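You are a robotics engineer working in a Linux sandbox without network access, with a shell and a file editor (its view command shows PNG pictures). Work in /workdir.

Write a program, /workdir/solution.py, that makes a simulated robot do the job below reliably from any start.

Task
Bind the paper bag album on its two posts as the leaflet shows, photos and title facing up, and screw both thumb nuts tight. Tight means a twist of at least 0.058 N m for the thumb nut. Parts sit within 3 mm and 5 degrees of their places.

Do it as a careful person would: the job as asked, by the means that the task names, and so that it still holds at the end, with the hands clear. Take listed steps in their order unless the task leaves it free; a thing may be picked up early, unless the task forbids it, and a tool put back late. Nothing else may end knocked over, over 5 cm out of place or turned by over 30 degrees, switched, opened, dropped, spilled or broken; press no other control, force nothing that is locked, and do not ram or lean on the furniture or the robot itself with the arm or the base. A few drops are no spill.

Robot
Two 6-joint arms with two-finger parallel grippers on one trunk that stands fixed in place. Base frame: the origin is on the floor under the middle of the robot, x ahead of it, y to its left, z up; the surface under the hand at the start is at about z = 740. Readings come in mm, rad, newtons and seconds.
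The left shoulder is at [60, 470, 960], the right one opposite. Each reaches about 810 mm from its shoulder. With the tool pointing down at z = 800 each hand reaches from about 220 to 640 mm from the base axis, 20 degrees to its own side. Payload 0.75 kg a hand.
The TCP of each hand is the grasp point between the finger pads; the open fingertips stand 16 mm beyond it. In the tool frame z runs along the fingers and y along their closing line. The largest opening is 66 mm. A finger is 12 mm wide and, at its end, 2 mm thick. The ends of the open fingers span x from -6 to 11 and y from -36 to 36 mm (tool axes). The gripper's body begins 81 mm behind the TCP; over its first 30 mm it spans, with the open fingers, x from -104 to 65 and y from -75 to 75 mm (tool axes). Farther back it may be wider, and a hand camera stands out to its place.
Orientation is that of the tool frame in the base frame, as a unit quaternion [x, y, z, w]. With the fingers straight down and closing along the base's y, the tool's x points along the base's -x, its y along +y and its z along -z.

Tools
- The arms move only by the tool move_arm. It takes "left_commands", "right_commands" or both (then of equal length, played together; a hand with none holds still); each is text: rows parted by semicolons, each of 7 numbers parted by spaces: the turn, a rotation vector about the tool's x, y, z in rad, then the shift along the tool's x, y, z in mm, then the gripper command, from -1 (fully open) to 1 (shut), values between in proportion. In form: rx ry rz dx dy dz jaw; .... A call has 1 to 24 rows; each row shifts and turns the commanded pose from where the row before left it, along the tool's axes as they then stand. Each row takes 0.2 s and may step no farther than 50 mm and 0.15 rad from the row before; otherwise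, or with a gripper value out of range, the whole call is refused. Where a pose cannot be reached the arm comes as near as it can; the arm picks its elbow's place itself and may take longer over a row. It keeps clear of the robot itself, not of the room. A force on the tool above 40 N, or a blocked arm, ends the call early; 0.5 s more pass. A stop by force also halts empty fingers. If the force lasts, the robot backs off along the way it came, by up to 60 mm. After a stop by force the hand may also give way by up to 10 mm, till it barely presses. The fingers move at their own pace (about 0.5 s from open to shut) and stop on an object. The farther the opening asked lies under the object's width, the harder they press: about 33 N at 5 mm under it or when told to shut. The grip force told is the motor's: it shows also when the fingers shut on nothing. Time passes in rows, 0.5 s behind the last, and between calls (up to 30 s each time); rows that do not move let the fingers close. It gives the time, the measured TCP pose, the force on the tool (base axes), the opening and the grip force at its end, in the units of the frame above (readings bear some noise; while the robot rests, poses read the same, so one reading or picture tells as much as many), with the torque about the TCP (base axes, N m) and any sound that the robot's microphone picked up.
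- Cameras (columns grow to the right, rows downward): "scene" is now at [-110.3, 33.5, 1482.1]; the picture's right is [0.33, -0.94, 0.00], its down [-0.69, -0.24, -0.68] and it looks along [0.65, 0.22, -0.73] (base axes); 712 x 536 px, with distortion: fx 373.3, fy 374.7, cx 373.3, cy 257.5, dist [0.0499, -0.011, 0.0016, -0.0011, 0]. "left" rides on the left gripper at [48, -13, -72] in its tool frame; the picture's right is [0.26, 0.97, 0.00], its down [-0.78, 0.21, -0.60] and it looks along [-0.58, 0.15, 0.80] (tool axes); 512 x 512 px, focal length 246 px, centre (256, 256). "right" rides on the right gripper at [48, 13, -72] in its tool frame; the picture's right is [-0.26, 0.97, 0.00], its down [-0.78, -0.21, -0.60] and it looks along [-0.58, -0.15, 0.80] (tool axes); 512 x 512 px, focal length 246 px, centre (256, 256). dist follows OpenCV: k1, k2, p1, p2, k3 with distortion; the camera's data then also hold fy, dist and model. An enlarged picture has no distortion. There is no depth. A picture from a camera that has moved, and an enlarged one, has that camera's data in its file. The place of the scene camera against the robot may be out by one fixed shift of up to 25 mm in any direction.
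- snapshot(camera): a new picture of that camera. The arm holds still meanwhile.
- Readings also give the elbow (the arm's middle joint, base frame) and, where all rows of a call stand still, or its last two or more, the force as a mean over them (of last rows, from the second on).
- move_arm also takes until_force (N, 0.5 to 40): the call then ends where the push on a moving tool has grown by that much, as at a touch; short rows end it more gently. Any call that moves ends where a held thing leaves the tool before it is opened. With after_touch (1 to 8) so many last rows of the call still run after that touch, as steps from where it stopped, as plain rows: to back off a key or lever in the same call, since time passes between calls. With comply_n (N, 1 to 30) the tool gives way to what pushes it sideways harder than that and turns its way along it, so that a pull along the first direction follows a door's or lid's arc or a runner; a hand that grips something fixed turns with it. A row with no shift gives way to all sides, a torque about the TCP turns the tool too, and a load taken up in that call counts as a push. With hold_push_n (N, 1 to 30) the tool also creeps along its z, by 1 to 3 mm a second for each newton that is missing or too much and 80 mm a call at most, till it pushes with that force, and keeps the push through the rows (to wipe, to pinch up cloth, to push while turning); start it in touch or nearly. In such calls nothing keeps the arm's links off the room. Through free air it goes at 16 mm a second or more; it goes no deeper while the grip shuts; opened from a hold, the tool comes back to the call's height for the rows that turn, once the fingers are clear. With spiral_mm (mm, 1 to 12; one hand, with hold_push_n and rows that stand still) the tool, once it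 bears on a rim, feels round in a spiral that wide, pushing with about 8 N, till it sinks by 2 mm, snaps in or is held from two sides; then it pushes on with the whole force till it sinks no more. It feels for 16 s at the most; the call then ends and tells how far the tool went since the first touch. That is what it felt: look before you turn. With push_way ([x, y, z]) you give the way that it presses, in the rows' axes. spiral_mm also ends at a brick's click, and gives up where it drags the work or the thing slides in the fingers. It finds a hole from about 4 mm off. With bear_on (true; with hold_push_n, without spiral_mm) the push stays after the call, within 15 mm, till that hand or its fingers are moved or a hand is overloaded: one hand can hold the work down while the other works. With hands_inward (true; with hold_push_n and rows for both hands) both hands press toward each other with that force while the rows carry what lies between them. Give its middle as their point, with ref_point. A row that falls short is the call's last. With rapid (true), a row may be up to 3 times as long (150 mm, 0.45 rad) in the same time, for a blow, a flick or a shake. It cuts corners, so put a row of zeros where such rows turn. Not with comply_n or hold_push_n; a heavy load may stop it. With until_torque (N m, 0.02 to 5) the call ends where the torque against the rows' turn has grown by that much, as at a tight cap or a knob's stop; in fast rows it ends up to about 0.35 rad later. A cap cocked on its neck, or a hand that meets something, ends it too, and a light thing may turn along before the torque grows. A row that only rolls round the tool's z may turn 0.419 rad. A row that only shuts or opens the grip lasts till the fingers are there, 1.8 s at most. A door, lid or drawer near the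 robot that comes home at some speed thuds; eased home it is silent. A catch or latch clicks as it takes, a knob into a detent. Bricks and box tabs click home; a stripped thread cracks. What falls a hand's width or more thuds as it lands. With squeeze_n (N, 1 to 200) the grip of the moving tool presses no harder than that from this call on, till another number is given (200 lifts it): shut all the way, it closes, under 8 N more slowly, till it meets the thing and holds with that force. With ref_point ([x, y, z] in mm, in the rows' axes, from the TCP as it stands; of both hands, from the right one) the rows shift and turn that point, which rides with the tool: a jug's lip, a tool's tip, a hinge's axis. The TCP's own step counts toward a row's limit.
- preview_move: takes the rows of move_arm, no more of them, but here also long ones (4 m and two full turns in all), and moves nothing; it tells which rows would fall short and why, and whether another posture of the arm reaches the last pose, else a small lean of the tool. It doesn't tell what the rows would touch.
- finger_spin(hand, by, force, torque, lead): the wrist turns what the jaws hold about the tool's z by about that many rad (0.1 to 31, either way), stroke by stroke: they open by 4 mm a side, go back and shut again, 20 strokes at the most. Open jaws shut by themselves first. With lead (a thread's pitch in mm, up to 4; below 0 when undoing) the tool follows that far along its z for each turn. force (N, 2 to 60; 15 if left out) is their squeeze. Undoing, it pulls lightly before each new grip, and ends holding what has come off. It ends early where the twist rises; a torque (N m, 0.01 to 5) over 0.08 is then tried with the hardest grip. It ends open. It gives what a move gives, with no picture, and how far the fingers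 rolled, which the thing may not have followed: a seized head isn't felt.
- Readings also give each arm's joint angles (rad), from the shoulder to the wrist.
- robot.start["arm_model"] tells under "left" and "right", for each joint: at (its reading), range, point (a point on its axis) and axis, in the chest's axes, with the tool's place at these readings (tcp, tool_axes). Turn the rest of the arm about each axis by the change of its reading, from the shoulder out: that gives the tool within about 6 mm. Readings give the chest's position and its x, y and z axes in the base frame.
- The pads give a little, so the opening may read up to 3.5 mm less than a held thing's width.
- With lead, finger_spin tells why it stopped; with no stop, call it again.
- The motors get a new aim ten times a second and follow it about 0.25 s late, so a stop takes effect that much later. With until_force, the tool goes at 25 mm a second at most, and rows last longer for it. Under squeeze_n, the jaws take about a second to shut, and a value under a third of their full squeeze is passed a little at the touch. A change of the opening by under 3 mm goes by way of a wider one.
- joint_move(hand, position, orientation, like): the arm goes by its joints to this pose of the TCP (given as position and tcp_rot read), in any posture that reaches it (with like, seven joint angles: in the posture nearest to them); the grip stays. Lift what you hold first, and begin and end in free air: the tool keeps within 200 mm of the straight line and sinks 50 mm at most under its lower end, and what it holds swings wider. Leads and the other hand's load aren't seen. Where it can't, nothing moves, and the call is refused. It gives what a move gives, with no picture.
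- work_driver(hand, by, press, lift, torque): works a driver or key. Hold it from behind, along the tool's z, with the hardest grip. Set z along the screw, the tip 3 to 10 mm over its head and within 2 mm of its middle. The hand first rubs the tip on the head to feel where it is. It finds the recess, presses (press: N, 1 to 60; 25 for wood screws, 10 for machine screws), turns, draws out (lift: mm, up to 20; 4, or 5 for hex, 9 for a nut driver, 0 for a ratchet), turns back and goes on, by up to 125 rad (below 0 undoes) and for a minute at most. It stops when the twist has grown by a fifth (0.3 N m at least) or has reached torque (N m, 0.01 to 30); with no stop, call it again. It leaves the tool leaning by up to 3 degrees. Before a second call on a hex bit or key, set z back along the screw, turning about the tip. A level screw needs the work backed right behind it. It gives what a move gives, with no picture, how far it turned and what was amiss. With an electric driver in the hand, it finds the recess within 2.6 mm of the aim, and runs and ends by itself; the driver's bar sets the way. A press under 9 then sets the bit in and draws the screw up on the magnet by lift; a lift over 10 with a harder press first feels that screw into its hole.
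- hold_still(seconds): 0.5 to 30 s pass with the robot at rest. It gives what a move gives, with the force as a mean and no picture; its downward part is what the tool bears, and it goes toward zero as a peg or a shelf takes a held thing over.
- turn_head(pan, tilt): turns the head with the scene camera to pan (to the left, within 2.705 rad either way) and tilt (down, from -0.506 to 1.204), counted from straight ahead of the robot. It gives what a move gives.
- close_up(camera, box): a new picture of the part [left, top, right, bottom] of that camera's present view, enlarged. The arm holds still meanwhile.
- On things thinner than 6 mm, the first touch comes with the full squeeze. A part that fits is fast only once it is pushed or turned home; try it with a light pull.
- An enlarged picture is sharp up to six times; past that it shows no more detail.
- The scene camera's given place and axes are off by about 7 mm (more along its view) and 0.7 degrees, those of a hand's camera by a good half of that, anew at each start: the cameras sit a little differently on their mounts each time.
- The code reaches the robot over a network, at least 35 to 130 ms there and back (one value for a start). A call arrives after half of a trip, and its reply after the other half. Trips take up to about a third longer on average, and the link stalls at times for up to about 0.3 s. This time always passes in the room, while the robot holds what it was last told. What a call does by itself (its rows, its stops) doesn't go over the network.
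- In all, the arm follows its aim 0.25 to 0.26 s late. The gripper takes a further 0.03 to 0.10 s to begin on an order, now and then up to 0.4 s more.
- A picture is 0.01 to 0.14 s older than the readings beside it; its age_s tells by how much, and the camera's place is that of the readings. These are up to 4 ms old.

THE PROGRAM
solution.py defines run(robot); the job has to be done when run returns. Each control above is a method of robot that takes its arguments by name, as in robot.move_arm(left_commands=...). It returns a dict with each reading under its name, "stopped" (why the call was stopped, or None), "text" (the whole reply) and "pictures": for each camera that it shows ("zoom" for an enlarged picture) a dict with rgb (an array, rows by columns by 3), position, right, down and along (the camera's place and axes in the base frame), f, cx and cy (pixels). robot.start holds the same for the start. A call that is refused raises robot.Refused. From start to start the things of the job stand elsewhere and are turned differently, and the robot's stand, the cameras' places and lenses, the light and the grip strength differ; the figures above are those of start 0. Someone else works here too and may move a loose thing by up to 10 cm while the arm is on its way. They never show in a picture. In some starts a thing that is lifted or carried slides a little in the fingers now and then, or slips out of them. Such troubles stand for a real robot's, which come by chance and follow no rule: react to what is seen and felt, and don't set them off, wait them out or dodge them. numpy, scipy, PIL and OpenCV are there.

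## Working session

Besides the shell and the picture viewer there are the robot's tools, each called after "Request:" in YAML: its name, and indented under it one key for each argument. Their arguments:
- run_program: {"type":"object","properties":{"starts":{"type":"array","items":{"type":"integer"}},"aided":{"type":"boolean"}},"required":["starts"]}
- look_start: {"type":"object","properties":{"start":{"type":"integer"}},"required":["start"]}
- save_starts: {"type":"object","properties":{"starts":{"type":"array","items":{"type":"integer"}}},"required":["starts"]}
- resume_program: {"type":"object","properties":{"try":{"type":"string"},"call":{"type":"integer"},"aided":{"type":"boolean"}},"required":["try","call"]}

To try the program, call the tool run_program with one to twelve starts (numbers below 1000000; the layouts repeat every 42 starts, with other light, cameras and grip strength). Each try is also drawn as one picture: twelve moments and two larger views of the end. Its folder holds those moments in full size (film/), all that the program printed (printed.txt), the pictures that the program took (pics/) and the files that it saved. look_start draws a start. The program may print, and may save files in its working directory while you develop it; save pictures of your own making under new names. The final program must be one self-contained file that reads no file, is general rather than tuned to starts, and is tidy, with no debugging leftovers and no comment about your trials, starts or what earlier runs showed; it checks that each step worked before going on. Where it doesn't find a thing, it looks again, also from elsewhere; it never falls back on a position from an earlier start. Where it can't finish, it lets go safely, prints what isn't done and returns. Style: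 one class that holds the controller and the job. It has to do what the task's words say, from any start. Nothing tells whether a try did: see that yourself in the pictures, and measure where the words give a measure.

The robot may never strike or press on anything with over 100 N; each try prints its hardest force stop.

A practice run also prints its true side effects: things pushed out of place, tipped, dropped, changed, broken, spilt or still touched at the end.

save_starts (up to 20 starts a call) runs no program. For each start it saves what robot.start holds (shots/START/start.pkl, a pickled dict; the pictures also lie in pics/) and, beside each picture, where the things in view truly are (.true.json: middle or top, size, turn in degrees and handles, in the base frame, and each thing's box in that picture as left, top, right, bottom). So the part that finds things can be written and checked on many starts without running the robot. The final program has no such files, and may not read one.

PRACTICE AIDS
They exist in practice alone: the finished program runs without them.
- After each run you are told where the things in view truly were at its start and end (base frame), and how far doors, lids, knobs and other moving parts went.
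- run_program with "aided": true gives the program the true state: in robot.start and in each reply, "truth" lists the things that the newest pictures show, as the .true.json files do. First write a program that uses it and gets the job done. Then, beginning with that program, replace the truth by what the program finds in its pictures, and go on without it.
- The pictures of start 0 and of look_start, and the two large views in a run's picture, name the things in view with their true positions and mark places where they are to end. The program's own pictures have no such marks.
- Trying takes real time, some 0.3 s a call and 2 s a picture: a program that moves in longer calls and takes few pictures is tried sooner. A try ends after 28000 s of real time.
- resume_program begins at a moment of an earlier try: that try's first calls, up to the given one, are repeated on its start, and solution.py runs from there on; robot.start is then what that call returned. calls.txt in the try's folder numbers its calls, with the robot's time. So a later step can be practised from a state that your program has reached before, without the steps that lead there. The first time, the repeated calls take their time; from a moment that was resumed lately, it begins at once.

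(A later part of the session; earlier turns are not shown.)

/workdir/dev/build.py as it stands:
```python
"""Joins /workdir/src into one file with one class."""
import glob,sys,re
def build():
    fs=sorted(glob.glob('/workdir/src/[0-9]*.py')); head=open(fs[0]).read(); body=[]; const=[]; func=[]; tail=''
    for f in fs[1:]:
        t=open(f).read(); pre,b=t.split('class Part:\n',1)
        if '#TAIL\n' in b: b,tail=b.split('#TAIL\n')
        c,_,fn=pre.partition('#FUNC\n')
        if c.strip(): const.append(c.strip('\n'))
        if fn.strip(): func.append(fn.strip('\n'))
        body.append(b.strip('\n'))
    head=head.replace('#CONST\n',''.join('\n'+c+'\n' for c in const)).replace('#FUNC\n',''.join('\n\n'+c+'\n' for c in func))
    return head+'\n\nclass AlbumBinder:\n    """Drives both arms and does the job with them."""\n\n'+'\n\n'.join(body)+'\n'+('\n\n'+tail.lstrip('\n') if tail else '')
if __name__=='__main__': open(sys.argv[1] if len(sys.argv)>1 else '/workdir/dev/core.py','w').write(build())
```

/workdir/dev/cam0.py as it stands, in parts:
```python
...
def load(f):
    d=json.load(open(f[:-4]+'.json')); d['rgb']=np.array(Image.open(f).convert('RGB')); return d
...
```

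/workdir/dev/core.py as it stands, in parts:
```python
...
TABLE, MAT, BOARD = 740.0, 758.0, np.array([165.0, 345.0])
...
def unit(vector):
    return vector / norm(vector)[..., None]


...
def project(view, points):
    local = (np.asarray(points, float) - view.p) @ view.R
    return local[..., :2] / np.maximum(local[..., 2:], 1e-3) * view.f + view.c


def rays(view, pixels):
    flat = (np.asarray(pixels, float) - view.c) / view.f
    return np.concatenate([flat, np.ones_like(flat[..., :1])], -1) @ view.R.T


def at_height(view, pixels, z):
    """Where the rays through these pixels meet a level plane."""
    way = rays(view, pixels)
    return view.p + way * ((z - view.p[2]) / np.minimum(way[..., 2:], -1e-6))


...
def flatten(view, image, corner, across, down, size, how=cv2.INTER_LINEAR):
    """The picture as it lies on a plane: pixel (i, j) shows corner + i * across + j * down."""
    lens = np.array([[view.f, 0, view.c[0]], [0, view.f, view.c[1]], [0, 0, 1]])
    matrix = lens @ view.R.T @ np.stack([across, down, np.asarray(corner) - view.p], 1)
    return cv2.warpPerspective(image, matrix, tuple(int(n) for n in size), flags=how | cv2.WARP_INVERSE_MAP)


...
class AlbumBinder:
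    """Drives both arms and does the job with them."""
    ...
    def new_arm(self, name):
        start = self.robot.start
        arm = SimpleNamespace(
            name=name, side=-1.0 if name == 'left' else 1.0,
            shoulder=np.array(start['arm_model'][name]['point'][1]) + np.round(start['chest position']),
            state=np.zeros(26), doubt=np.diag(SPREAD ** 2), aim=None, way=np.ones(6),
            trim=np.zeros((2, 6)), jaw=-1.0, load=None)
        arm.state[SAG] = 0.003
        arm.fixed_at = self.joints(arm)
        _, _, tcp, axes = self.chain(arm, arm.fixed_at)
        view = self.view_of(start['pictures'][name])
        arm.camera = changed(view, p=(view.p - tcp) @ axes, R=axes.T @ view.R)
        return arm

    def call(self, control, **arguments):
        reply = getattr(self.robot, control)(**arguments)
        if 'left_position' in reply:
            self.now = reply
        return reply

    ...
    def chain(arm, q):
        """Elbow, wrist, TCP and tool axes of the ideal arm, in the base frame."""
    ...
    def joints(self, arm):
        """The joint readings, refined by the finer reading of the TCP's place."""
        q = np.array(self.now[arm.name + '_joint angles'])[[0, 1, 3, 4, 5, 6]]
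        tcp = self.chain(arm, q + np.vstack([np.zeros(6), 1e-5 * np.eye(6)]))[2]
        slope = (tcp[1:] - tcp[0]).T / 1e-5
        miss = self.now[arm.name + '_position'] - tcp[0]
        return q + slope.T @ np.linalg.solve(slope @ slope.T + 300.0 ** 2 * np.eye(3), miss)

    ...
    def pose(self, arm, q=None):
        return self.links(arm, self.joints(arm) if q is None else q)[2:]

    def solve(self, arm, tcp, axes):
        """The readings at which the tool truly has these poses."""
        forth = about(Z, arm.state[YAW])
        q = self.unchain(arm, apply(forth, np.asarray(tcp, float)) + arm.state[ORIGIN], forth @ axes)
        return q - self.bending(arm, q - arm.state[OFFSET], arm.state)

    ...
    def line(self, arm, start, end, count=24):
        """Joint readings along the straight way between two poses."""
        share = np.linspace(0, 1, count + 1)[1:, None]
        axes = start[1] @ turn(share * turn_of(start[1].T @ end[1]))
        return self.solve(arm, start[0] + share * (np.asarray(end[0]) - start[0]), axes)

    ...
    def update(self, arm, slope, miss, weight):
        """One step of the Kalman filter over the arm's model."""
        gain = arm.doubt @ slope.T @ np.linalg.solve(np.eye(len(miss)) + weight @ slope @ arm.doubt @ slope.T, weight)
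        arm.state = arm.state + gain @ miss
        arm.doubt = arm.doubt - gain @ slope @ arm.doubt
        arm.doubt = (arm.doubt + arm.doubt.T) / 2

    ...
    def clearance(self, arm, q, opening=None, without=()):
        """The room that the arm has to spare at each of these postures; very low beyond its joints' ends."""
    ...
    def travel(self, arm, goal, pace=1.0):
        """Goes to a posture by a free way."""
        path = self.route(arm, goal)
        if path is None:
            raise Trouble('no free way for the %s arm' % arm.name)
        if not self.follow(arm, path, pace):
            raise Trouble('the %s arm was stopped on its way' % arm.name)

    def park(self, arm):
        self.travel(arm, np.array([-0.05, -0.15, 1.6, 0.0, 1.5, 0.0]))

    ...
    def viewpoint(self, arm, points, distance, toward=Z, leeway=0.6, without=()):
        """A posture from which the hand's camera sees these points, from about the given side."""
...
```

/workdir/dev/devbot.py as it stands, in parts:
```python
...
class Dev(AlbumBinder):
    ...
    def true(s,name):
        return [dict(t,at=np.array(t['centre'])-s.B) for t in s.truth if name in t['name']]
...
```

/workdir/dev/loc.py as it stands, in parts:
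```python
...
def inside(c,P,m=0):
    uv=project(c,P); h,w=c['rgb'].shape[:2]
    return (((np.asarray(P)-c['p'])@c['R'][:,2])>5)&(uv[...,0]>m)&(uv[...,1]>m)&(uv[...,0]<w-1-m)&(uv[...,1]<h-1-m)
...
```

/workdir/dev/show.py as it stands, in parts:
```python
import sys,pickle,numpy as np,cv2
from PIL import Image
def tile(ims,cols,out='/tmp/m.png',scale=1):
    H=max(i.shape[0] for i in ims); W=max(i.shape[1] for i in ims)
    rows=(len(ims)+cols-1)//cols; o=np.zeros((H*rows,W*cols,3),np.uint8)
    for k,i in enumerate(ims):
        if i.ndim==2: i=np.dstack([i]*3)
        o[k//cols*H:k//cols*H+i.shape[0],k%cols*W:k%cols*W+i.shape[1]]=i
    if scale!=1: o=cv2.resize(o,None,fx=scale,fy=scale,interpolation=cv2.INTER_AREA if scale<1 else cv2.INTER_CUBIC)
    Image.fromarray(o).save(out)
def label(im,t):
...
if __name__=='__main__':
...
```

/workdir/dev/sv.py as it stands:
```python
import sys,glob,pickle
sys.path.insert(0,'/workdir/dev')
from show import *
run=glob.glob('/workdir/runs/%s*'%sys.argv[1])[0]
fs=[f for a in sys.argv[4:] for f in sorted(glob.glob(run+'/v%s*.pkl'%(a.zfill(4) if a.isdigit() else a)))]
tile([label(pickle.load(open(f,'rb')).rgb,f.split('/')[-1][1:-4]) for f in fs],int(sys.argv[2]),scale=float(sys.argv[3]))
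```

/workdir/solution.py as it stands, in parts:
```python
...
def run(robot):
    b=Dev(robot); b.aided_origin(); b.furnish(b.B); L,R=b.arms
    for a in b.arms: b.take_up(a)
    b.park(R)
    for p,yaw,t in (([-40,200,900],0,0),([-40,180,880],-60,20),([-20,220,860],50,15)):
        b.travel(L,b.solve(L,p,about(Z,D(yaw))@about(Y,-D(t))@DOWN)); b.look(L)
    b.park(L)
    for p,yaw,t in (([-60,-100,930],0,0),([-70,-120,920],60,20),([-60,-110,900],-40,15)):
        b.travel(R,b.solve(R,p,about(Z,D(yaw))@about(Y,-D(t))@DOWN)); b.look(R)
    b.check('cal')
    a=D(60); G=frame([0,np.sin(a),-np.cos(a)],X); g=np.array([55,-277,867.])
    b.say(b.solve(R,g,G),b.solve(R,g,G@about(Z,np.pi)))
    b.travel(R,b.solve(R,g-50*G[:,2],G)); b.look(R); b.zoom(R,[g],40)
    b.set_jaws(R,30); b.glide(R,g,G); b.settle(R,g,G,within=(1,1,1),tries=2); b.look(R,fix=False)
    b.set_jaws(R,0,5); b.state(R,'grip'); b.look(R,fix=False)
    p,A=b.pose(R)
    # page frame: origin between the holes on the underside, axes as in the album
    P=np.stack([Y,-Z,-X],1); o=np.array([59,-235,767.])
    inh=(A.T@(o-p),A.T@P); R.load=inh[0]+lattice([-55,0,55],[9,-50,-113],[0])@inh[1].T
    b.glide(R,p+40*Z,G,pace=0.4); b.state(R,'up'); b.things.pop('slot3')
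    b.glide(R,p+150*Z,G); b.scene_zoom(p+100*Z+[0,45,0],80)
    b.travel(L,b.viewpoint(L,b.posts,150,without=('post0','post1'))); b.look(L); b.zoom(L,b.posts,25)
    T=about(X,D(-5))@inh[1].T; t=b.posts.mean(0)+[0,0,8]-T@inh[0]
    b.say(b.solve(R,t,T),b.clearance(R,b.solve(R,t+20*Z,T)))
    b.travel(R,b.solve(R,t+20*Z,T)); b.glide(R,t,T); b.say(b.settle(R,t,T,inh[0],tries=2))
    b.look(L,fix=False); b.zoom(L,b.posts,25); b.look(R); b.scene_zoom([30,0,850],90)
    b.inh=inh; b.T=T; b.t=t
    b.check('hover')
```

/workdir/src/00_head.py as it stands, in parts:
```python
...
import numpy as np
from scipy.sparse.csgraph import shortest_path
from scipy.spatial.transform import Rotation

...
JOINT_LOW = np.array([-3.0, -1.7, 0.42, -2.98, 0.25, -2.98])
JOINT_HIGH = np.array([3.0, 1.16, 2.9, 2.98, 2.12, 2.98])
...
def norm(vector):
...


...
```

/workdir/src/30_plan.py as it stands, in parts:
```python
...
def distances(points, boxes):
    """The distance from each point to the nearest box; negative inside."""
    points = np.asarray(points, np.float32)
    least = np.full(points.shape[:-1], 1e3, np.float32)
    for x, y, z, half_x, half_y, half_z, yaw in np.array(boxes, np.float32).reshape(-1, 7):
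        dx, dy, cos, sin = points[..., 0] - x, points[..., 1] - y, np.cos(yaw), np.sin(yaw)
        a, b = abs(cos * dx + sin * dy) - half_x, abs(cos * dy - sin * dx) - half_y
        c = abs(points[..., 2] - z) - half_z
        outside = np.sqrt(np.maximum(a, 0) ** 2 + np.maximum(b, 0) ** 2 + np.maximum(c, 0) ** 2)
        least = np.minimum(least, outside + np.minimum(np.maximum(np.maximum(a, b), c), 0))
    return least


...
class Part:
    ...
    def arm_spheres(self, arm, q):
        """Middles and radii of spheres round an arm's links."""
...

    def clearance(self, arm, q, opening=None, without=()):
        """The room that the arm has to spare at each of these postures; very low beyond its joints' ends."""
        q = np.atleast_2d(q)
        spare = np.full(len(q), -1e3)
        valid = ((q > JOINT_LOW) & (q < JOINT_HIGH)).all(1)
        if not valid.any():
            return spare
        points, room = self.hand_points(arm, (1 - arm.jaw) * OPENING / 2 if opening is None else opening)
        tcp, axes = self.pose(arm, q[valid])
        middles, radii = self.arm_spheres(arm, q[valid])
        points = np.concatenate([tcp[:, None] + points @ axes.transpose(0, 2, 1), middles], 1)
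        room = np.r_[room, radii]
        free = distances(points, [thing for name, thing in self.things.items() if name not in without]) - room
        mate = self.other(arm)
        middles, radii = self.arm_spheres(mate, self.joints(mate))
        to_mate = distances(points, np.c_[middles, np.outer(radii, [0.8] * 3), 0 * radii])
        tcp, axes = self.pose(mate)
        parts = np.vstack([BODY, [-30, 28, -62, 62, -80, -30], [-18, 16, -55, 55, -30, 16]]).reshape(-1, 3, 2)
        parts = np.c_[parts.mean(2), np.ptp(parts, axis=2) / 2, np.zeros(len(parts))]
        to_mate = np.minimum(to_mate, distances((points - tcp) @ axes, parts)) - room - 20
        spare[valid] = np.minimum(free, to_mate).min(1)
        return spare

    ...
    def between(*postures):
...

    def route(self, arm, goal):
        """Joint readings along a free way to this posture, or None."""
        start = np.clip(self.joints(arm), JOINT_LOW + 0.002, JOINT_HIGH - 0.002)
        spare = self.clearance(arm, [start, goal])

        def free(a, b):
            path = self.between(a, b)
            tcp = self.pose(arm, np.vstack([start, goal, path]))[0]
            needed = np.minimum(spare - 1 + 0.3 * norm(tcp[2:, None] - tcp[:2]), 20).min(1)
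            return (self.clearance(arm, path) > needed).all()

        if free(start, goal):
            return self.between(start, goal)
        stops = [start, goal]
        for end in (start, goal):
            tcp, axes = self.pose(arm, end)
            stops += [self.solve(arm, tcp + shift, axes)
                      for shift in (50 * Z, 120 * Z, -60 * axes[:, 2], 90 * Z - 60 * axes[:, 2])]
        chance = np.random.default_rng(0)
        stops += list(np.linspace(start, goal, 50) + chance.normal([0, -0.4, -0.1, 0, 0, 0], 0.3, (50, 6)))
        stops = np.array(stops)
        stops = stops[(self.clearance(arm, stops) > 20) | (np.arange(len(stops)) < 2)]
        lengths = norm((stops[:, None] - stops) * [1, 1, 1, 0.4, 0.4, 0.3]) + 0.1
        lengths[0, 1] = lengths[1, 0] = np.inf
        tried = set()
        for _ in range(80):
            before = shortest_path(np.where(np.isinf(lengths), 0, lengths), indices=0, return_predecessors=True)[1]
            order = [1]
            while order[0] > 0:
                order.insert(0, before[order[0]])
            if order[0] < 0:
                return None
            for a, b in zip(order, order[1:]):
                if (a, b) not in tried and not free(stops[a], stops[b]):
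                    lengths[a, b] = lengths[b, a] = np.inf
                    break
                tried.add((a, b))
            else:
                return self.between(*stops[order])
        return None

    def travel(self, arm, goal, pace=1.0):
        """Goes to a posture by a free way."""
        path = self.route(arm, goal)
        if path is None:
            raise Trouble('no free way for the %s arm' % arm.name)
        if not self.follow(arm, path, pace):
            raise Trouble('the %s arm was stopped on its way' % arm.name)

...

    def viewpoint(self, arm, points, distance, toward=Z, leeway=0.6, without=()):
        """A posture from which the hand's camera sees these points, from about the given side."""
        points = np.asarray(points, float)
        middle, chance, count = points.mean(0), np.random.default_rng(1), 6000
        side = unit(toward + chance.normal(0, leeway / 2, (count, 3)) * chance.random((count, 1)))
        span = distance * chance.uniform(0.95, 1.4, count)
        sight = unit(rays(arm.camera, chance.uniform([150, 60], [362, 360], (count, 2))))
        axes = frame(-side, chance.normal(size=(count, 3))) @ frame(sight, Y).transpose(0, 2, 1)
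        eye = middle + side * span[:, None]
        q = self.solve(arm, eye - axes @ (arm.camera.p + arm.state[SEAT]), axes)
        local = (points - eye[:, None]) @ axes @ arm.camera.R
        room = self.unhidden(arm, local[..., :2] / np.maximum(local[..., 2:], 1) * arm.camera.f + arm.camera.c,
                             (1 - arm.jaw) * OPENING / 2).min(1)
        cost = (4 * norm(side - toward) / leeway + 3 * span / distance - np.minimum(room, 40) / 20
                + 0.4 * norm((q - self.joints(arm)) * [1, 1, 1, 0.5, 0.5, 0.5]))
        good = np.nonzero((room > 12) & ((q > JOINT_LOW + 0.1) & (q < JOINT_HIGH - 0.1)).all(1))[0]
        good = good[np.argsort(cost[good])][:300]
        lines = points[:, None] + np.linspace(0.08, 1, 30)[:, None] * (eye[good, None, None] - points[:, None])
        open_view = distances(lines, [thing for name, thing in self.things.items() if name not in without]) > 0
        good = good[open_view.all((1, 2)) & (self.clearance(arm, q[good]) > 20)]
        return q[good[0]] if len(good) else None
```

```bash
cd /workdir; cat > dev/mock.py <<'E'
"""Kinematics-only stand-in for the robot."""
import pickle,json,glob,numpy as np,os
from core import *
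def truth_of(n):
    out=[]
    for f in sorted(glob.glob(f'/workdir/shots/{n}/pics/*.true.json')):
        for t in json.load(open(f))['things']:
            if not any(t['name']==o['name'] and t['centre']==o['centre'] for o in out): out.append(t)
    return out
class Mock:
    def __init__(s,n):
        s.start=pickle.load(open(f'/workdir/shots/{n}/start.pkl','rb')); s.start['truth']=truth_of(n); s.r={k:v for k,v in s.start.items() if k not in('pictures','arm_model')}; s.r['text']=''; s.b=None
    def put(s,a,q):
        s.r=dict(s.r); s.r[a.name+'_joint angles']=np.insert(q,2,0); s.r[a.name+'_position']=s.b.chain(a,q)[2]
def mocked(cls):
    class M(cls):
        def __init__(s,robot,*a,**k): robot.b=s; super().__init__(robot,*a,**k)
        def take_up(s,arm): arm.aim=s.joints(arm)
        def lag(s,arm,q,way): return np.zeros(6)
        def send(s,arm,aims,jaws=None,**k):
            arm.aim=aims[-1]; arm.jaw=arm.jaw if jaws is None else jaws[-1]; s.robot.put(arm,aims[-1]); s.robot.r['t']+=0.2*len(aims)+0.5; s.now=s.robot.r; s.n+=1; return True
        def look(s,arm,*a,**k): return None
        def zoom(s,*a,**k): return None
        def scene_zoom(s,*a,**k): return None
        def check(s,*a): pass
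        def say(s,*a): print(s.n,*a)
    return M
E
cat > dev/dry.py <<'E'
import sys,os; sys.path.insert(0,'/workdir/dev'); sys.path.insert(0,'/workdir'); os.chdir('/tmp')
from mock import *
import solution
solution.Dev=mocked(solution.Dev)
for n in sys.argv[1:]: solution.run(Mock(int(n)))
E
cat >> src/30_plan.py <<'E'

    def calibrate(self, arm):
        """Looks at the mat from a few sides, to learn how the arm truly stands."""
        spot = np.array([-70, 150, MAT] if arm is self.left else [-60, -115, MAT])
        for side, distance in (([0, 0, 1], 260), ([-0.5, 0, 1], 180), ([0, -0.5 * arm.side, 1], 180)):
            posture = self.viewpoint(arm, [spot], distance, unit(np.array(side, float)), 0.7)
            if posture is not None:
                self.travel(arm, posture)
                self.look(arm)
E
python3 dev/build.py; python3 - <<'E'
t=open('/workdir/solution.py').read()
i=t.index("    for p,yaw,t in (([-40,200"); j=t.index("    b.check('cal')")
t=t[:i]+"    b.calibrate(L); b.park(L); b.calibrate(R)\n"+t[j:]
open('/workdir/solution.py','w').write(t)
E
time python3 dev/dry.py 0
```

```text
8 [0.41 0.77 1.39 1.3  0.97 1.18] [ 0.41  0.77  1.39  1.3   0.97 -1.97]
12 grip right t 35.6 [  55. -277.  867.] z [-0.    0.87 -0.5 ] w 66.0 0.0 F [-0.4, 0.3, 0.1]
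13 up right t 36.9 [  54.99 -277.    906.99] z [-0.    0.87 -0.5 ] w 66.0 0.0 F [-0.4, 0.3, 0.1]
15 [ 1.14  1.12  0.99 -2.16  0.77  0.7 ] [4.62]Traceback (most recent call last):
  File "/workdir/dev/dry.py", line 5, in <module>
    for n in sys.argv[1:]: solution.run(Mock(int(n)))
                           ~~~~~~~~~~~~^^^^^^^^^^^^^^
  File "/workdir/solution.py", line 23, in run
    b.travel(R,b.solve(R,t+20*Z,T)); b.glide(R,t,T); b.say(b.settle(R,t,T,inh[0],tries=2))
    ~~~~~~~~^^^^^^^^^^^^^^^^^^^^^^^
  File "/workdir/dev/core.py", line 647, in travel
    raise Trouble('no free way for the %s arm' % arm.name)
RuntimeError: no free way for the right arm

real	0m1.399s
user	0m1.528s
sys	0m0.056s
```

```bash
cd /workdir; cat >> dev/devbot.py <<'E'
    def why(s,arm,q,opening=None,without=()):
        th=s.things; out={}
        s.things={}; base=out['mate']=s.clearance(arm,q,opening).min()
        for k in th:
            if k in without: continue
            s.things={k:th[k]}; c=s.clearance(arm,q,opening).min()
            if c<min(base,25): out[k]=c
        s.things=th
        return {k:round(float(v),1) for k,v in out.items()}
E
sed -i 's/b.clearance(R,b.solve(R,t+20\*Z,T)))/b.why(R,b.solve(R,t+20*Z,T)),b.why(R,b.solve(R,t,T)),b.pose(L),b.why(R,b.joints(R)))/' solution.py; python3 dev/dry.py 0 2>&1 | head -8
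```

```text
8 [0.41 0.77 1.39 1.3  0.97 1.18] [ 0.41  0.77  1.39  1.3   0.97 -1.97]
12 grip right t 35.6 [  55. -277.  867.] z [-0.    0.87 -0.5 ] w 66.0 0.0 F [-0.4, 0.3, 0.1]
13 up right t 36.9 [  54.99 -277.    906.99] z [-0.    0.87 -0.5 ] w 66.0 0.0 F [-0.4, 0.3, 0.1]
15 [ 1.14  1.12  0.99 -2.16  0.77  0.7 ] {'mate': 4.6} {'mate': 23.0, 'post0': 19.4, 'post1': 19.4, 'slot0': 15.1, 'slot1': 15.6} [array([ 39.87,  96.09, 920.13]), array([[-0.45, -0.88, -0.15],
       [-0.89,  0.46, -0.05],
       [ 0.12,  0.11, -0.99]])] {'mate': 193.8}
Traceback (most recent call last):
  File "/workdir/dev/dry.py", line 5, in <module>
```

```bash
cd /workdir; python3 - <<'E'
p='/workdir/src/30_plan.py'; t=open(p).read()
t=t.replace("def clearance(self, arm, q, opening=None, without=()):","def clearance(self, arm, q, opening=None, without=(), mate_at=None):")
t=t.replace("""        middles, radii = self.arm_spheres(mate, self.joints(mate))
""","""        mate_at = self.joints(mate) if mate_at is None else mate_at
        middles, radii = self.arm_spheres(mate, mate_at)
""").replace("tcp, axes = self.pose(mate)\n","tcp, axes = self.pose(mate, mate_at)\n")
t=t.replace("leeway=0.6, without=()):","leeway=0.6, without=(), mate_at=None):")
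t=t.replace("""(self.clearance(arm, q[good]) > 20)]
""","""(self.clearance(arm, q[good]) > 20)]
        if mate_at is not None:
            good = good[self.clearance(arm, q[good], mate_at=mate_at) > 25]
""")
open(p,'w').write(t)
t=open('/workdir/solution.py').read()
a="    b.travel(L,b.viewpoint(L,b.posts,150,without=('post0','post1'))); b.look(L); b.zoom(L,b.posts,25)\n"
t=t.replace(a,"")
t=t.replace("    b.travel(R,b.solve(R,t+20*Z,T))",a.replace("150,","170,mate_at=b.solve(R,t+20*Z,T),")+"    b.travel(R,b.solve(R,t+20*Z,T))")
open('/workdir/solution.py','w').write(t)
E
python3 dev/build.py; python3 dev/dry.py 0 2>&1 | tail -3
```

```text
  File "/workdir/dev/core.py", line 648, in travel
    raise Trouble('no free way for the %s arm' % arm.name)
RuntimeError: no free way for the right arm
```

Request:
run_program:
  starts: [0]
  aided: true

```text
start 0: the program crashed; ended at 48 s after 32 calls; force stops 0; side effects: bind red is still touched; picture: runs/012_start0/film.png
truly, at the start (base frame, mm): paper bag page middle [521.0, -55.0, 819.0], turned -180.0 degrees; spacer strip middle [541.0, 306.0, 760.0], turned -132.0 degrees; paper bag page middle [347.0, -55.0, 819.0], turned -180.0 degrees; spacer strip middle [349.0, 260.0, 760.0], turned -75.0 degrees; paper bag page middle [463.0, -55.0, 819.0], turned -180.0 degrees; spacer strip middle [400.0, 401.0, 760.0], turned -74.0 degrees; paper bag page middle [405.0, -55.0, 819.0], turned -180.0 degrees; spacer strip middle [520.0, 486.0, 770.0], turned -90.0 degrees; floral front cover middle [582.0, -55.0, 822.0], turned -22.0 degrees; thumb nut middle [527.0, 52.0, 765.0], turned -136.0 degrees; thumb nut middle [388.0, 97.0, 765.0], turned 17.0 degrees; post-bound back cover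 middle [505.0, 180.0, 826.0], turned -90.0 degrees; binding project board middle [465.0, 180.0, 774.0], turned -90.0 degrees
truly, at the end (base frame, mm): paper bag page middle [522.0, -64.0, 957.0], turned 94.0 degrees; spacer strip middle [541.0, 306.0, 760.0], turned -132.0 degrees; paper bag page middle [347.0, -55.0, 819.0], turned -180.0 degrees; spacer strip middle [349.0, 260.0, 760.0], turned -75.0 degrees; paper bag page middle [463.0, -55.0, 819.0], turned -180.0 degrees; spacer strip middle [400.0, 401.0, 760.0], turned -74.0 degrees; paper bag page middle [405.0, -55.0, 819.0], turned -180.0 degrees; spacer strip middle [520.0, 486.0, 770.0], turned -90.0 degrees; floral front cover middle [582.0, -55.0, 822.0], turned -22.0 degrees; thumb nut middle [527.0, 52.0, 765.0], turned -136.0 degrees; thumb nut middle [388.0, 97.0, 765.0], turned 17.0 degrees; post-bound back cover middle [505.0, 180.0, 826.0], turned -90.0 degrees; binding project board middle [465.0, 180.0, 774.0], turned -90.0 degrees; album binding leaflet middle [792.0, 123.0, 873.0], turned -90.0 degrees
Traceback (most recent call last):
  File "solution.py", line 23, in run
    b.travel(R,b.solve(R,t+20*Z,T)); b.glide(R,t,T); b.say(b.settle(R,t,T,inh[0],tries=2))
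    ~~~~~~~~^^^^^^^^^^^^^^^^^^^^^^^
  File "/workdir/dev/core.py", line 648, in travel
    raise Trouble('no free way for the %s arm' % arm.name)
RuntimeError: no free way for the right arm
```

```bash
cd /workdir; python3 - <<'E'
p='/workdir/src/30_plan.py'; t=open(p).read()
i=t.index("    def route(self"); j=t.index("    def travel(self")
t=t[:i]+'''    def route(self, arm, goal):
        """Joint readings along a free way to this posture, or None."""
        ends = np.clip([self.joints(arm), goal], JOINT_LOW + 0.002, JOINT_HIGH - 0.002)
        spare, places = self.clearance(arm, ends), self.pose(arm, ends)[0]

        def advance(a, b):
            """The postures from a toward b, as far as they are free."""
            path = self.between(a, b)
            needed = np.minimum(spare - 1 + 0.2 * norm(self.pose(arm, path)[0][:, None] - places), 16).min(1)
            free = np.cumprod(self.clearance(arm, path) > needed)
            return path[:free.sum()], free.all()

        chance, scale = np.random.default_rng(0), np.array([1, 1, 1, 0.4, 0.4, 0.3])
        trees, order = [[[ends[0]]], [[ends[1]]]], None
        for attempt in range(400):
            side = attempt % 2
            tcp, axes = self.pose(arm, trees[side][chance.integers(len(trees[side]))][-1])
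            if attempt == 0:
                target = ends[0]
            elif attempt % 4 < 2 or attempt < 8:
                target = self.solve(arm, tcp + 70 * Z * chance.random() - 60 * axes[:, 2] * chance.random()
                                    + chance.normal(0, min(attempt, 30), 3), axes)
            else:
                target = ends[0] + chance.random() * (ends[1] - ends[0]) + chance.normal(-0.3 * np.eye(6)[1], 0.2 / scale)
            reached = []
            for tree in (trees[side], trees[1 - side]):
                branch = min(tree, key=lambda way: norm((way[-1] - target) * scale))
                path, whole = advance(branch[-1], target)
                if len(path) < 3 and not whole:
                    break
                target = target if whole else path[-2]
                tree.append(branch + [target])
                reached.append(whole)
            if reached[1:] == [True]:
                order = trees[0][-1] + trees[1][-1][-2::-1]
                break
        if order is None:
            return None
        short = [0]
        while short[-1] < len(order) - 1:
            short.append(next((i for i in range(len(order) - 1, short[-1] + 1, -1)
                               if advance(order[short[-1]], order[i])[1]), short[-1] + 1))
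        return self.between(*[order[i] for i in short])

'''+t[j:]
t=t.replace("""    for x, y, z, half_x, half_y, half_z, yaw in np.array(boxes, np.float32).reshape(-1, 7):
""","""    boxes, flat = np.array(boxes, np.float32).reshape(-1, 7), points.reshape(-1, 3)
    span = np.where(boxes[:, 6:] == 0, boxes[:, 3:6], norm(boxes[:, 3:6])[:, None]) + 80
    near = ((boxes[:, :3] + span > flat.min(0, initial=1e4)) & (boxes[:, :3] - span < flat.max(0, initial=-1e4))).all(1)
    for x, y, z, half_x, half_y, half_z, yaw in boxes[near]:
""").replace('''to the nearest box; negative inside."""''','''to the nearest box, right up to 80 mm; negative inside."""''')
open(p,'w').write(t)
p='/workdir/src/00_head.py'; t=open(p).read()
open(p,'w').write(t.replace("from scipy.sparse.csgraph import shortest_path\n",""))
E
python3 dev/build.py; time python3 dev/dry.py 0 2>&1 | tail -5;  python3 dev/sv.py 012 4 0.9 '002*' '003*'; cat runs/012*/out.txt
```

```text
13 up right t 37.7 [  54.99 -277.    906.99] z [-0.    0.87 -0.5 ] w 66.0 0.0 F [-0.4, 0.3, 0.1]
14 [ 1.14  1.12  0.99 -2.16  0.77  0.7 ] {'mate': 925.0, 'slot0': 16.6, 'slot1': 15.6} {'mate': 925.0, 'post0': 19.4, 'post1': 19.4, 'slot0': 15.1, 'slot1': 15.6} [array([ -54.4 ,  307.47, 1104.4 ]), array([[-0.98, -0.05,  0.19],
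       [-0.05,  1.  ,  0.01],
       [-0.19,  0.  , -0.98]])] {'mate': 925.0}
17 [-0.  0.  0.]
5 look left True 4.5 [ 1.74 -1.46 -1.08]
7 look left True 2.5 [-2.25 -0.11  0.85]
9 look left True 3.9 [ 0.12  0.79 -1.41]
12 look right True 3.0 [ 3.   -0.98  6.98]
14 look right True 4.0 [-1.08 -0.11 -3.46]
16 look right True 1.6 [-0.56 -0.14  1.01]
16 CHECK cal
16 [0.42 0.78 1.37 1.26 0.98 1.18] [ 0.42  0.78  1.37  1.26  0.98 -1.97]
19 look right True 18.4 [ 1.03 -0.31  1.29]
24 look right False -1.0 [0. 0. 0.]
25 grip right t 41.1 [  55.66 -276.61  866.96] z [ 0.    0.87 -0.5 ] w 6.6 33.1 F [-7.3, -2.8, 2.6]
26 look right False -1.0 [0. 0. 0.]
27 up right t 42.5 [  55.42 -277.2   897.66] z [-0.01  0.86 -0.51] w 6.7 32.9 F [-0.1, 0.5, -5.4]
29 [ 1.15  1.13  0.97 -2.18  0.77  0.68] {'mate': 272.9, 'slot0': 15.9, 'slot1': 15.6} {'mate': 287.7, 'post0': 19.4, 'post1': 19.4, 'slot0': 14.5, 'slot1': 15.6} [array([ -56.75,  310.7 , 1109.99]), array([[-0.98, -0.02,  0.22],
       [-0.01,  1.  ,  0.04],
       [-0.22,  0.03, -0.98]])] {'mate': 432.7}
31 look left True 0.7 [-0.69 -0.82 -0.19]
real	0m2.597s
user	0m2.634s
sys	0m0.088s
```

View /tmp/m.png

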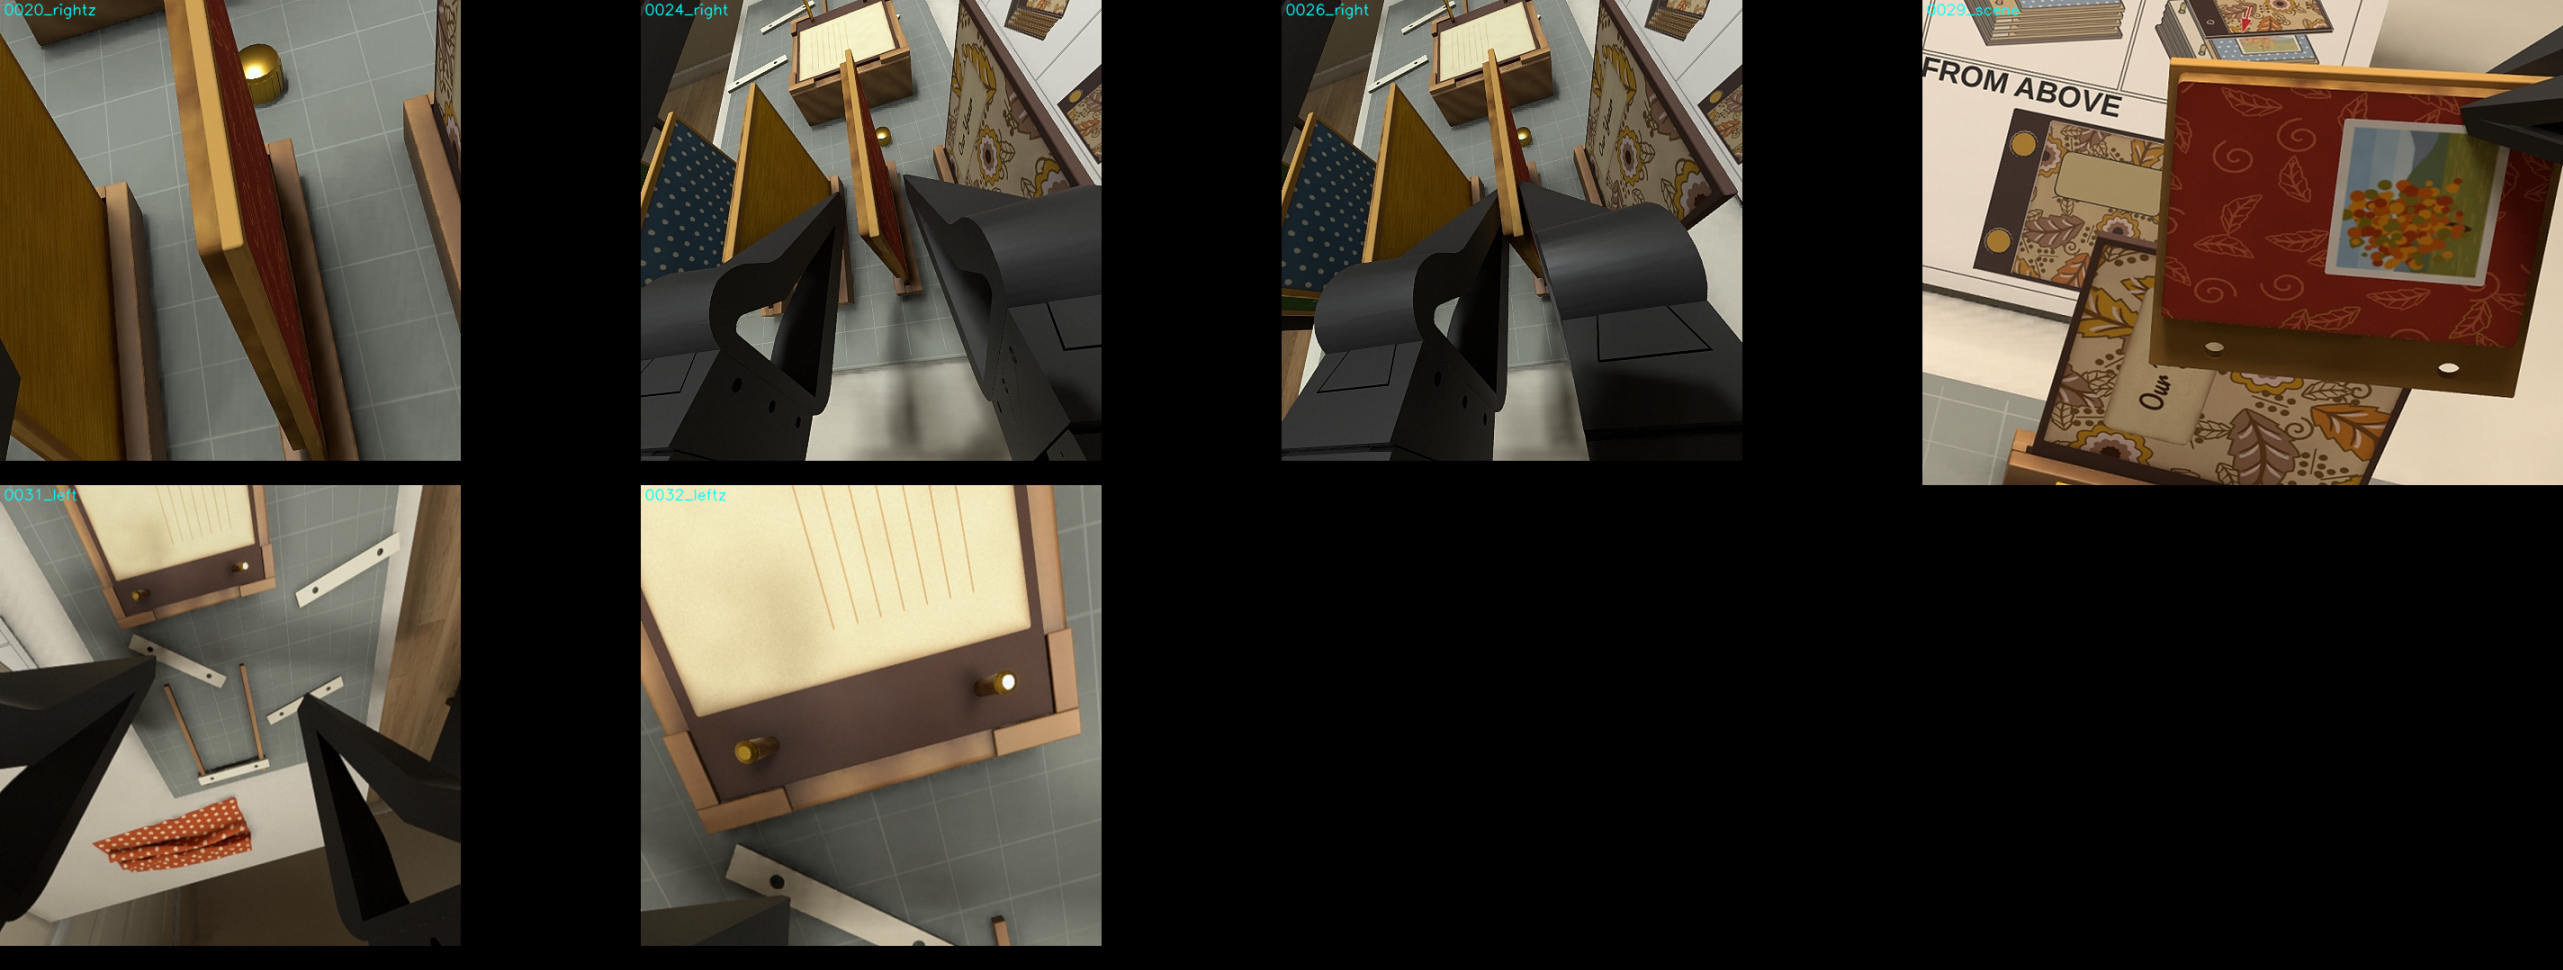

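Request:
run_program:
  starts: [0]
  aided: true

```text
start 0: the program ran to its end; ended at 63 s after 41 calls; force stops 0; side effects: bind red is still touched; picture: runs/013_start0/film.png
truly, at the start (base frame, mm): paper bag page middle [521.0, -55.0, 819.0], turned -180.0 degrees; spacer strip middle [541.0, 306.0, 760.0], turned -132.0 degrees; paper bag page middle [347.0, -55.0, 819.0], turned -180.0 degrees; spacer strip middle [349.0, 260.0, 760.0], turned -75.0 degrees; paper bag page middle [463.0, -55.0, 819.0], turned -180.0 degrees; spacer strip middle [400.0, 401.0, 760.0], turned -74.0 degrees; paper bag page middle [405.0, -55.0, 819.0], turned -180.0 degrees; spacer strip middle [520.0, 486.0, 770.0], turned -90.0 degrees; floral front cover middle [582.0, -55.0, 822.0], turned -22.0 degrees; thumb nut middle [527.0, 52.0, 765.0], turned -136.0 degrees; thumb nut middle [388.0, 97.0, 765.0], turned 17.0 degrees; post-bound back cover middle [505.0, 180.0, 826.0], turned -90.0 degrees; binding project board middle [465.0, 180.0, 774.0], turned -90.0 degrees
truly, at the end (base frame, mm): paper bag page middle [508.0, 179.0, 863.0], turned -94.0 degrees; spacer strip middle [541.0, 306.0, 760.0], turned -132.0 degrees; paper bag page middle [347.0, -55.0, 819.0], turned -180.0 degrees; spacer strip middle [349.0, 260.0, 760.0], turned -75.0 degrees; paper bag page middle [463.0, -55.0, 819.0], turned -180.0 degrees; spacer strip middle [400.0, 401.0, 760.0], turned -74.0 degrees; paper bag page middle [405.0, -55.0, 819.0], turned -180.0 degrees; spacer strip middle [520.0, 486.0, 770.0], turned -90.0 degrees; floral front cover middle [582.0, -55.0, 822.0], turned -21.0 degrees; thumb nut middle [527.0, 52.0, 765.0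], turned -136.0 degrees; thumb nut middle [388.0, 97.0, 765.0], turned 17.0 degrees; post-bound back cover middle [505.0, 180.0, 826.0], turned -90.0 degrees; binding project board middle [465.0, 180.0, 774.0], turned -90.0 degrees; album binding leaflet middle [792.0, 123.0, 873.0], turned -90.0 degrees
```

```bash
cd /workdir; tail -6 runs/013*/out.txt | cut -c1-200; python3 dev/sv.py 013 4 0.7 38 39 40 41
```

```text
       [-0.22,  0.04, -0.98]])] {'mate': 925.0}
30 look left True 0.8 [-0.58 -0.69  0.  ]
37 [-0.33 -0.26  2.13]
38 look left False -1.0 [0. 0. 0.]
40 look right False -1.0 [-0.71  0.44 -0.34]
41 CHECK hover
```

View /tmp/m.png

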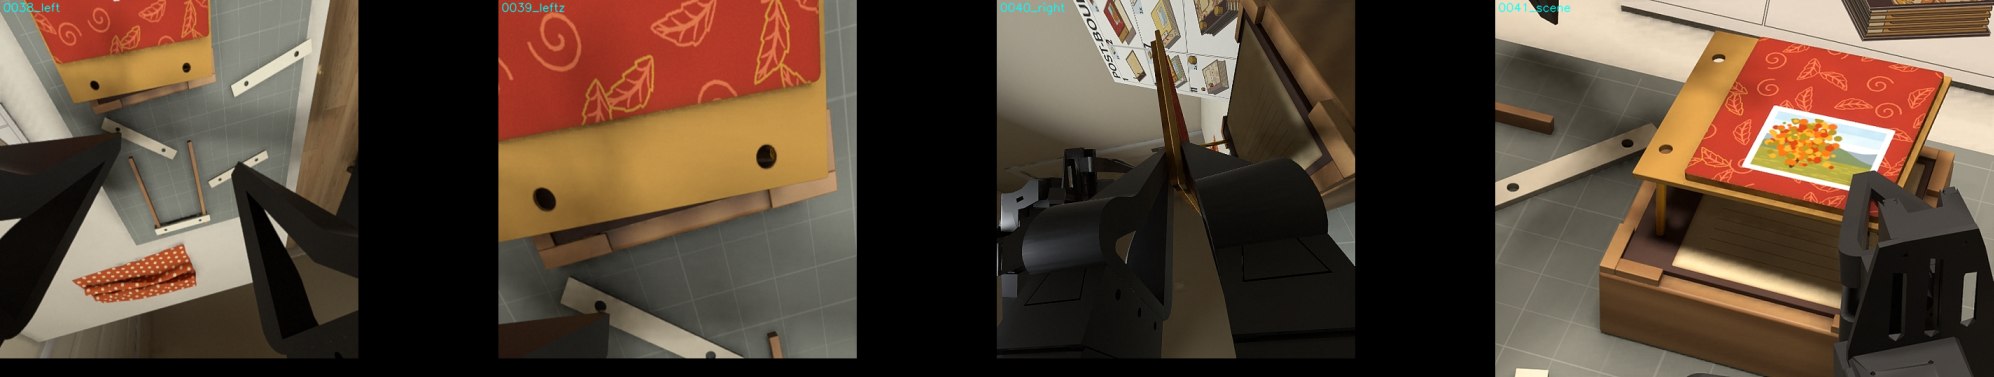

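```bash
cd /workdir; cat > src/40_match.py <<'E'
HOLE, SPAN, POST, TIPS = 3.4, 70.0, 2.5, 850.0
#FUNC
def ring(middle, radius, axes=np.eye(3), count=24):
    """Points and tangents round a circle."""
    angle = np.arange(count) * 2 * np.pi / count
    out = np.stack([np.cos(angle), np.sin(angle), 0 * angle], 1) @ axes.T
    return np.stack([middle + radius * out, np.cross(axes[:, 2], out)], 1)


def stroke(start, end, count):
    """Points and tangents along a straight edge."""
    return np.stack([np.linspace(start, end, count), [unit(np.subtract(end, start))] * count], 1)
class Part:
    # ------------------------------------------------------ matching outlines

    @staticmethod
    def edges(view, blur=1.2):
        """For each pixel, how clearly an edge runs through it and which way it faces."""
        if not hasattr(view, 'edges'):
            logs = np.log(cv2.GaussianBlur(view.rgb.astype(np.float32), (0, 0), blur) + 25)
            dx, dy = cv2.Sobel(logs, -1, 1, 0) / 8, cv2.Sobel(logs, -1, 0, 1) / 8
            xx, xy, yy = (dx * dx).sum(-1), (dx * dy).sum(-1), (dy * dy).sum(-1)
            size = np.sqrt(xx + yy) + 1e-6
            clear = size / (size + 3 * np.median(size) + 0.01) * size / cv2.dilate(size, np.ones((3, 3), np.uint8))
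            view.edges = np.dstack([xx - yy, 2 * xy]) * (clear / size ** 2)[..., None]
        return view.edges

    def match(self, view, outline, reach):
        """How well an outline fits the picture when shifted by up to so many pixels each way."""
        edges = np.pad(self.edges(view), ((2 * reach + 1,) * 2,) * 2 + ((0, 0),))
        pixels = project(view, outline[:, 0])
        along = project(view, outline[:, 0] + 0.1 * outline[:, 1]) - pixels
        facing = 2 * np.arctan2(along[:, 0], -along[:, 1])
        score, size = np.zeros((2 * reach + 1,) * 2, np.float32), np.array(view.rgb.shape[1::-1])
        for (u, v), angle in zip(np.round(np.clip(pixels, -reach - 1, size + reach)).astype(int) + reach + 1, facing):
            patch = edges[v:v + 2 * reach + 1, u:u + 2 * reach + 1]
            score += np.maximum(patch[..., 0] * np.cos(angle) + patch[..., 1] * np.sin(angle), 0)
        return cv2.GaussianBlur(score / len(outline), (0, 0), 0.8)

    def sightings(self, view, outline, middle, reach, count=6):
        """The pixels where an outline's middle may be, within so many mm, and how well each fits."""
        reach = int(reach * view.f / ((middle - view.p) @ view.R[:, 2])) + 2
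        score = self.match(view, outline, reach)
        peak = score >= cv2.dilate(score, np.ones((5, 5), np.uint8))
        peak[[0, -1]] = peak[:, [0, -1]] = False
        v, u = np.nonzero(peak)
        best = np.argsort(-score[v, u])[:count]
        v, u = v[best], u[best]
        top = score[v, u]
        fine = [0.5 * (low - high) / np.minimum(low + high - 2 * top, -1e-6)
                for low, high in ((score[v, u - 1], score[v, u + 1]), (score[v - 1, u], score[v + 1, u]))]
        return project(view, middle) + np.c_[u + fine[0], v + fine[1]] - reach, top

    @staticmethod
    def post_outline(view, tip, length):
        toward = unit((view.p - tip) * [1, 1, 0] + 1e-6)
        side = POST * np.cross(Z, toward)
        rim = ring(tip - Z, POST, count=20)
        slope = norm((view.p - tip)[:2]) / (view.p - tip)[2]
        count = int(np.clip(slope * min(length, 14) * 2, 1, 14))
        parts = [ring(tip, 1.45, count=10), rim[((rim[:, 0] - tip) @ toward < 0.3) | (slope < 0.25)]]
        return np.vstack(parts + [stroke(tip + out - 1.5 * Z, tip + out - min(length, 14) * Z, count)
                                  for out in (side, -side)])

    def see_posts(self, view, reach=3.0):
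        """The tips of both posts as this picture shows them, and how well they fit."""
        found = []
        for tip in self.posts:
            pixels, fit = self.sightings(view, self.post_outline(view, tip, TIPS - self.top), tip, reach)
            found.append((at_height(view, pixels, TIPS), fit))
        (first, fit_first), (second, fit_second) = found
        apart = second - first[:, None]
        fit = (fit_first[:, None] + fit_second) / 2 * np.exp(-((norm(apart) - SPAN) / 1.2) ** 2 - (apart[..., 1] / 4) ** 2)
        i, j = np.unravel_index(fit.argmax(), fit.shape)
        return np.array([first[i], second[j]]), fit[i, j]

    def see_holes(self, view, middle, axes, reach):
        """The two holes of a held part, expected at this middle of its upper face, and how well they fit."""
        found = []
        for sign in (-1, 1):
            hole = middle + sign * SPAN / 2 * axes[:, 0]
            pixels, fit = self.sightings(view, ring(hole, HOLE, axes), hole, reach)
            way = rays(view, pixels)
            found.append((way * ((middle - view.p) @ axes[:, 2] / (way @ axes[:, 2]))[:, None], fit))
        (first, fit_first), (second, fit_second) = found
        scale = SPAN / norm(second - first[:, None])
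        fit = np.sqrt(fit_first[:, None] * fit_second) * np.exp(-((scale - 1) / 0.08) ** 2)
        i, j = np.unravel_index(fit.argmax(), fit.shape)
        return view.p + scale[i, j] * np.array([first[i], second[j]]), fit[i, j]
E
python3 dev/build.py; cat > /tmp/t3.py <<'E'
import sys; sys.path.insert(0,'/workdir/dev')
from devbot import *; from show import *
import core
b=AlbumBinder.__new__(AlbumBinder); b.__dict__.update(pickle.load(open('/workdir/runs/013_start0/ck_hover.pkl','rb'))); b.top=807
ld=lambda f:pickle.load(open('/workdir/runs/'+f+'.pkl','rb'))
for f in ('013_start0/v0031_leftz','010_start0/v0031_leftz','010_start0/v0035_leftz'):
    print(b.see_posts(ld(f)))
v=ld('013_start0/v0039_leftz'); p,R=b.pose(b.right); o=p+R@b.inh[0]; A=R@b.inh[1]; print(o,A)
for r in (3.0,3.2,3.4,3.6,3.8):
    core.HOLE=r; print(r,*b.see_holes(v,o+4*A[:,2],A,15))
core.HOLE=3.4
H,_=b.see_holes(v,o+4*A[:,2],A,15); ex=unit(H[1]-H[0]); ey=np.cross(A[:,2],ex)
im=flatten(v,v.rgb,H.mean(0)-65*ex+25*ey,ex*.1,-ey*.1,(1300,500))
for x in range(0,1300,50): cv2.line(im,(x,0),(x,8),(0,255,255)); cv2.line(im,(0,x),(8,x),(0,255,255))
tile([im],1)
E
python3 /tmp/t3.py
```

```text
(array([[  5.27,  51.99, 850.  ],
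       [ 74.87,  52.  , 850.  ]]), np.float64(0.43498367894008283))
(array([[  4.48,  51.35, 850.  ],
       [ 74.08,  51.3 , 850.  ]]), np.float64(0.4670983616213531))
(array([[  4.49,  51.77, 850.  ],
       [ 74.19,  51.95, 850.  ]]), np.float64(0.4475559327540152))
[ 39.43  52.77 855.36] [[ 1.    0.    0.  ]
 [-0.    1.    0.09]
 [-0.   -0.09  1.  ]]
3.0 [[ 11.23  52.11 857.07]
 [ 81.09  47.79 857.14]] 0.7341478309730496
3.2 [[ 11.28  52.14 857.21]
 [ 81.15  47.83 857.28]] 0.7315707184725732
3.4 [[ 11.3   52.08 857.23]
 [ 81.17  47.83 857.29]] 0.5826431655409718
3.6 [[ 11.21  51.67 858.52]
 [ 81.12  48.03 858.53]] 0.4278923232022765
3.8 [[ 11.26  51.42 859.31]
 [ 81.19  48.27 859.28]] 0.3372875421515942
```

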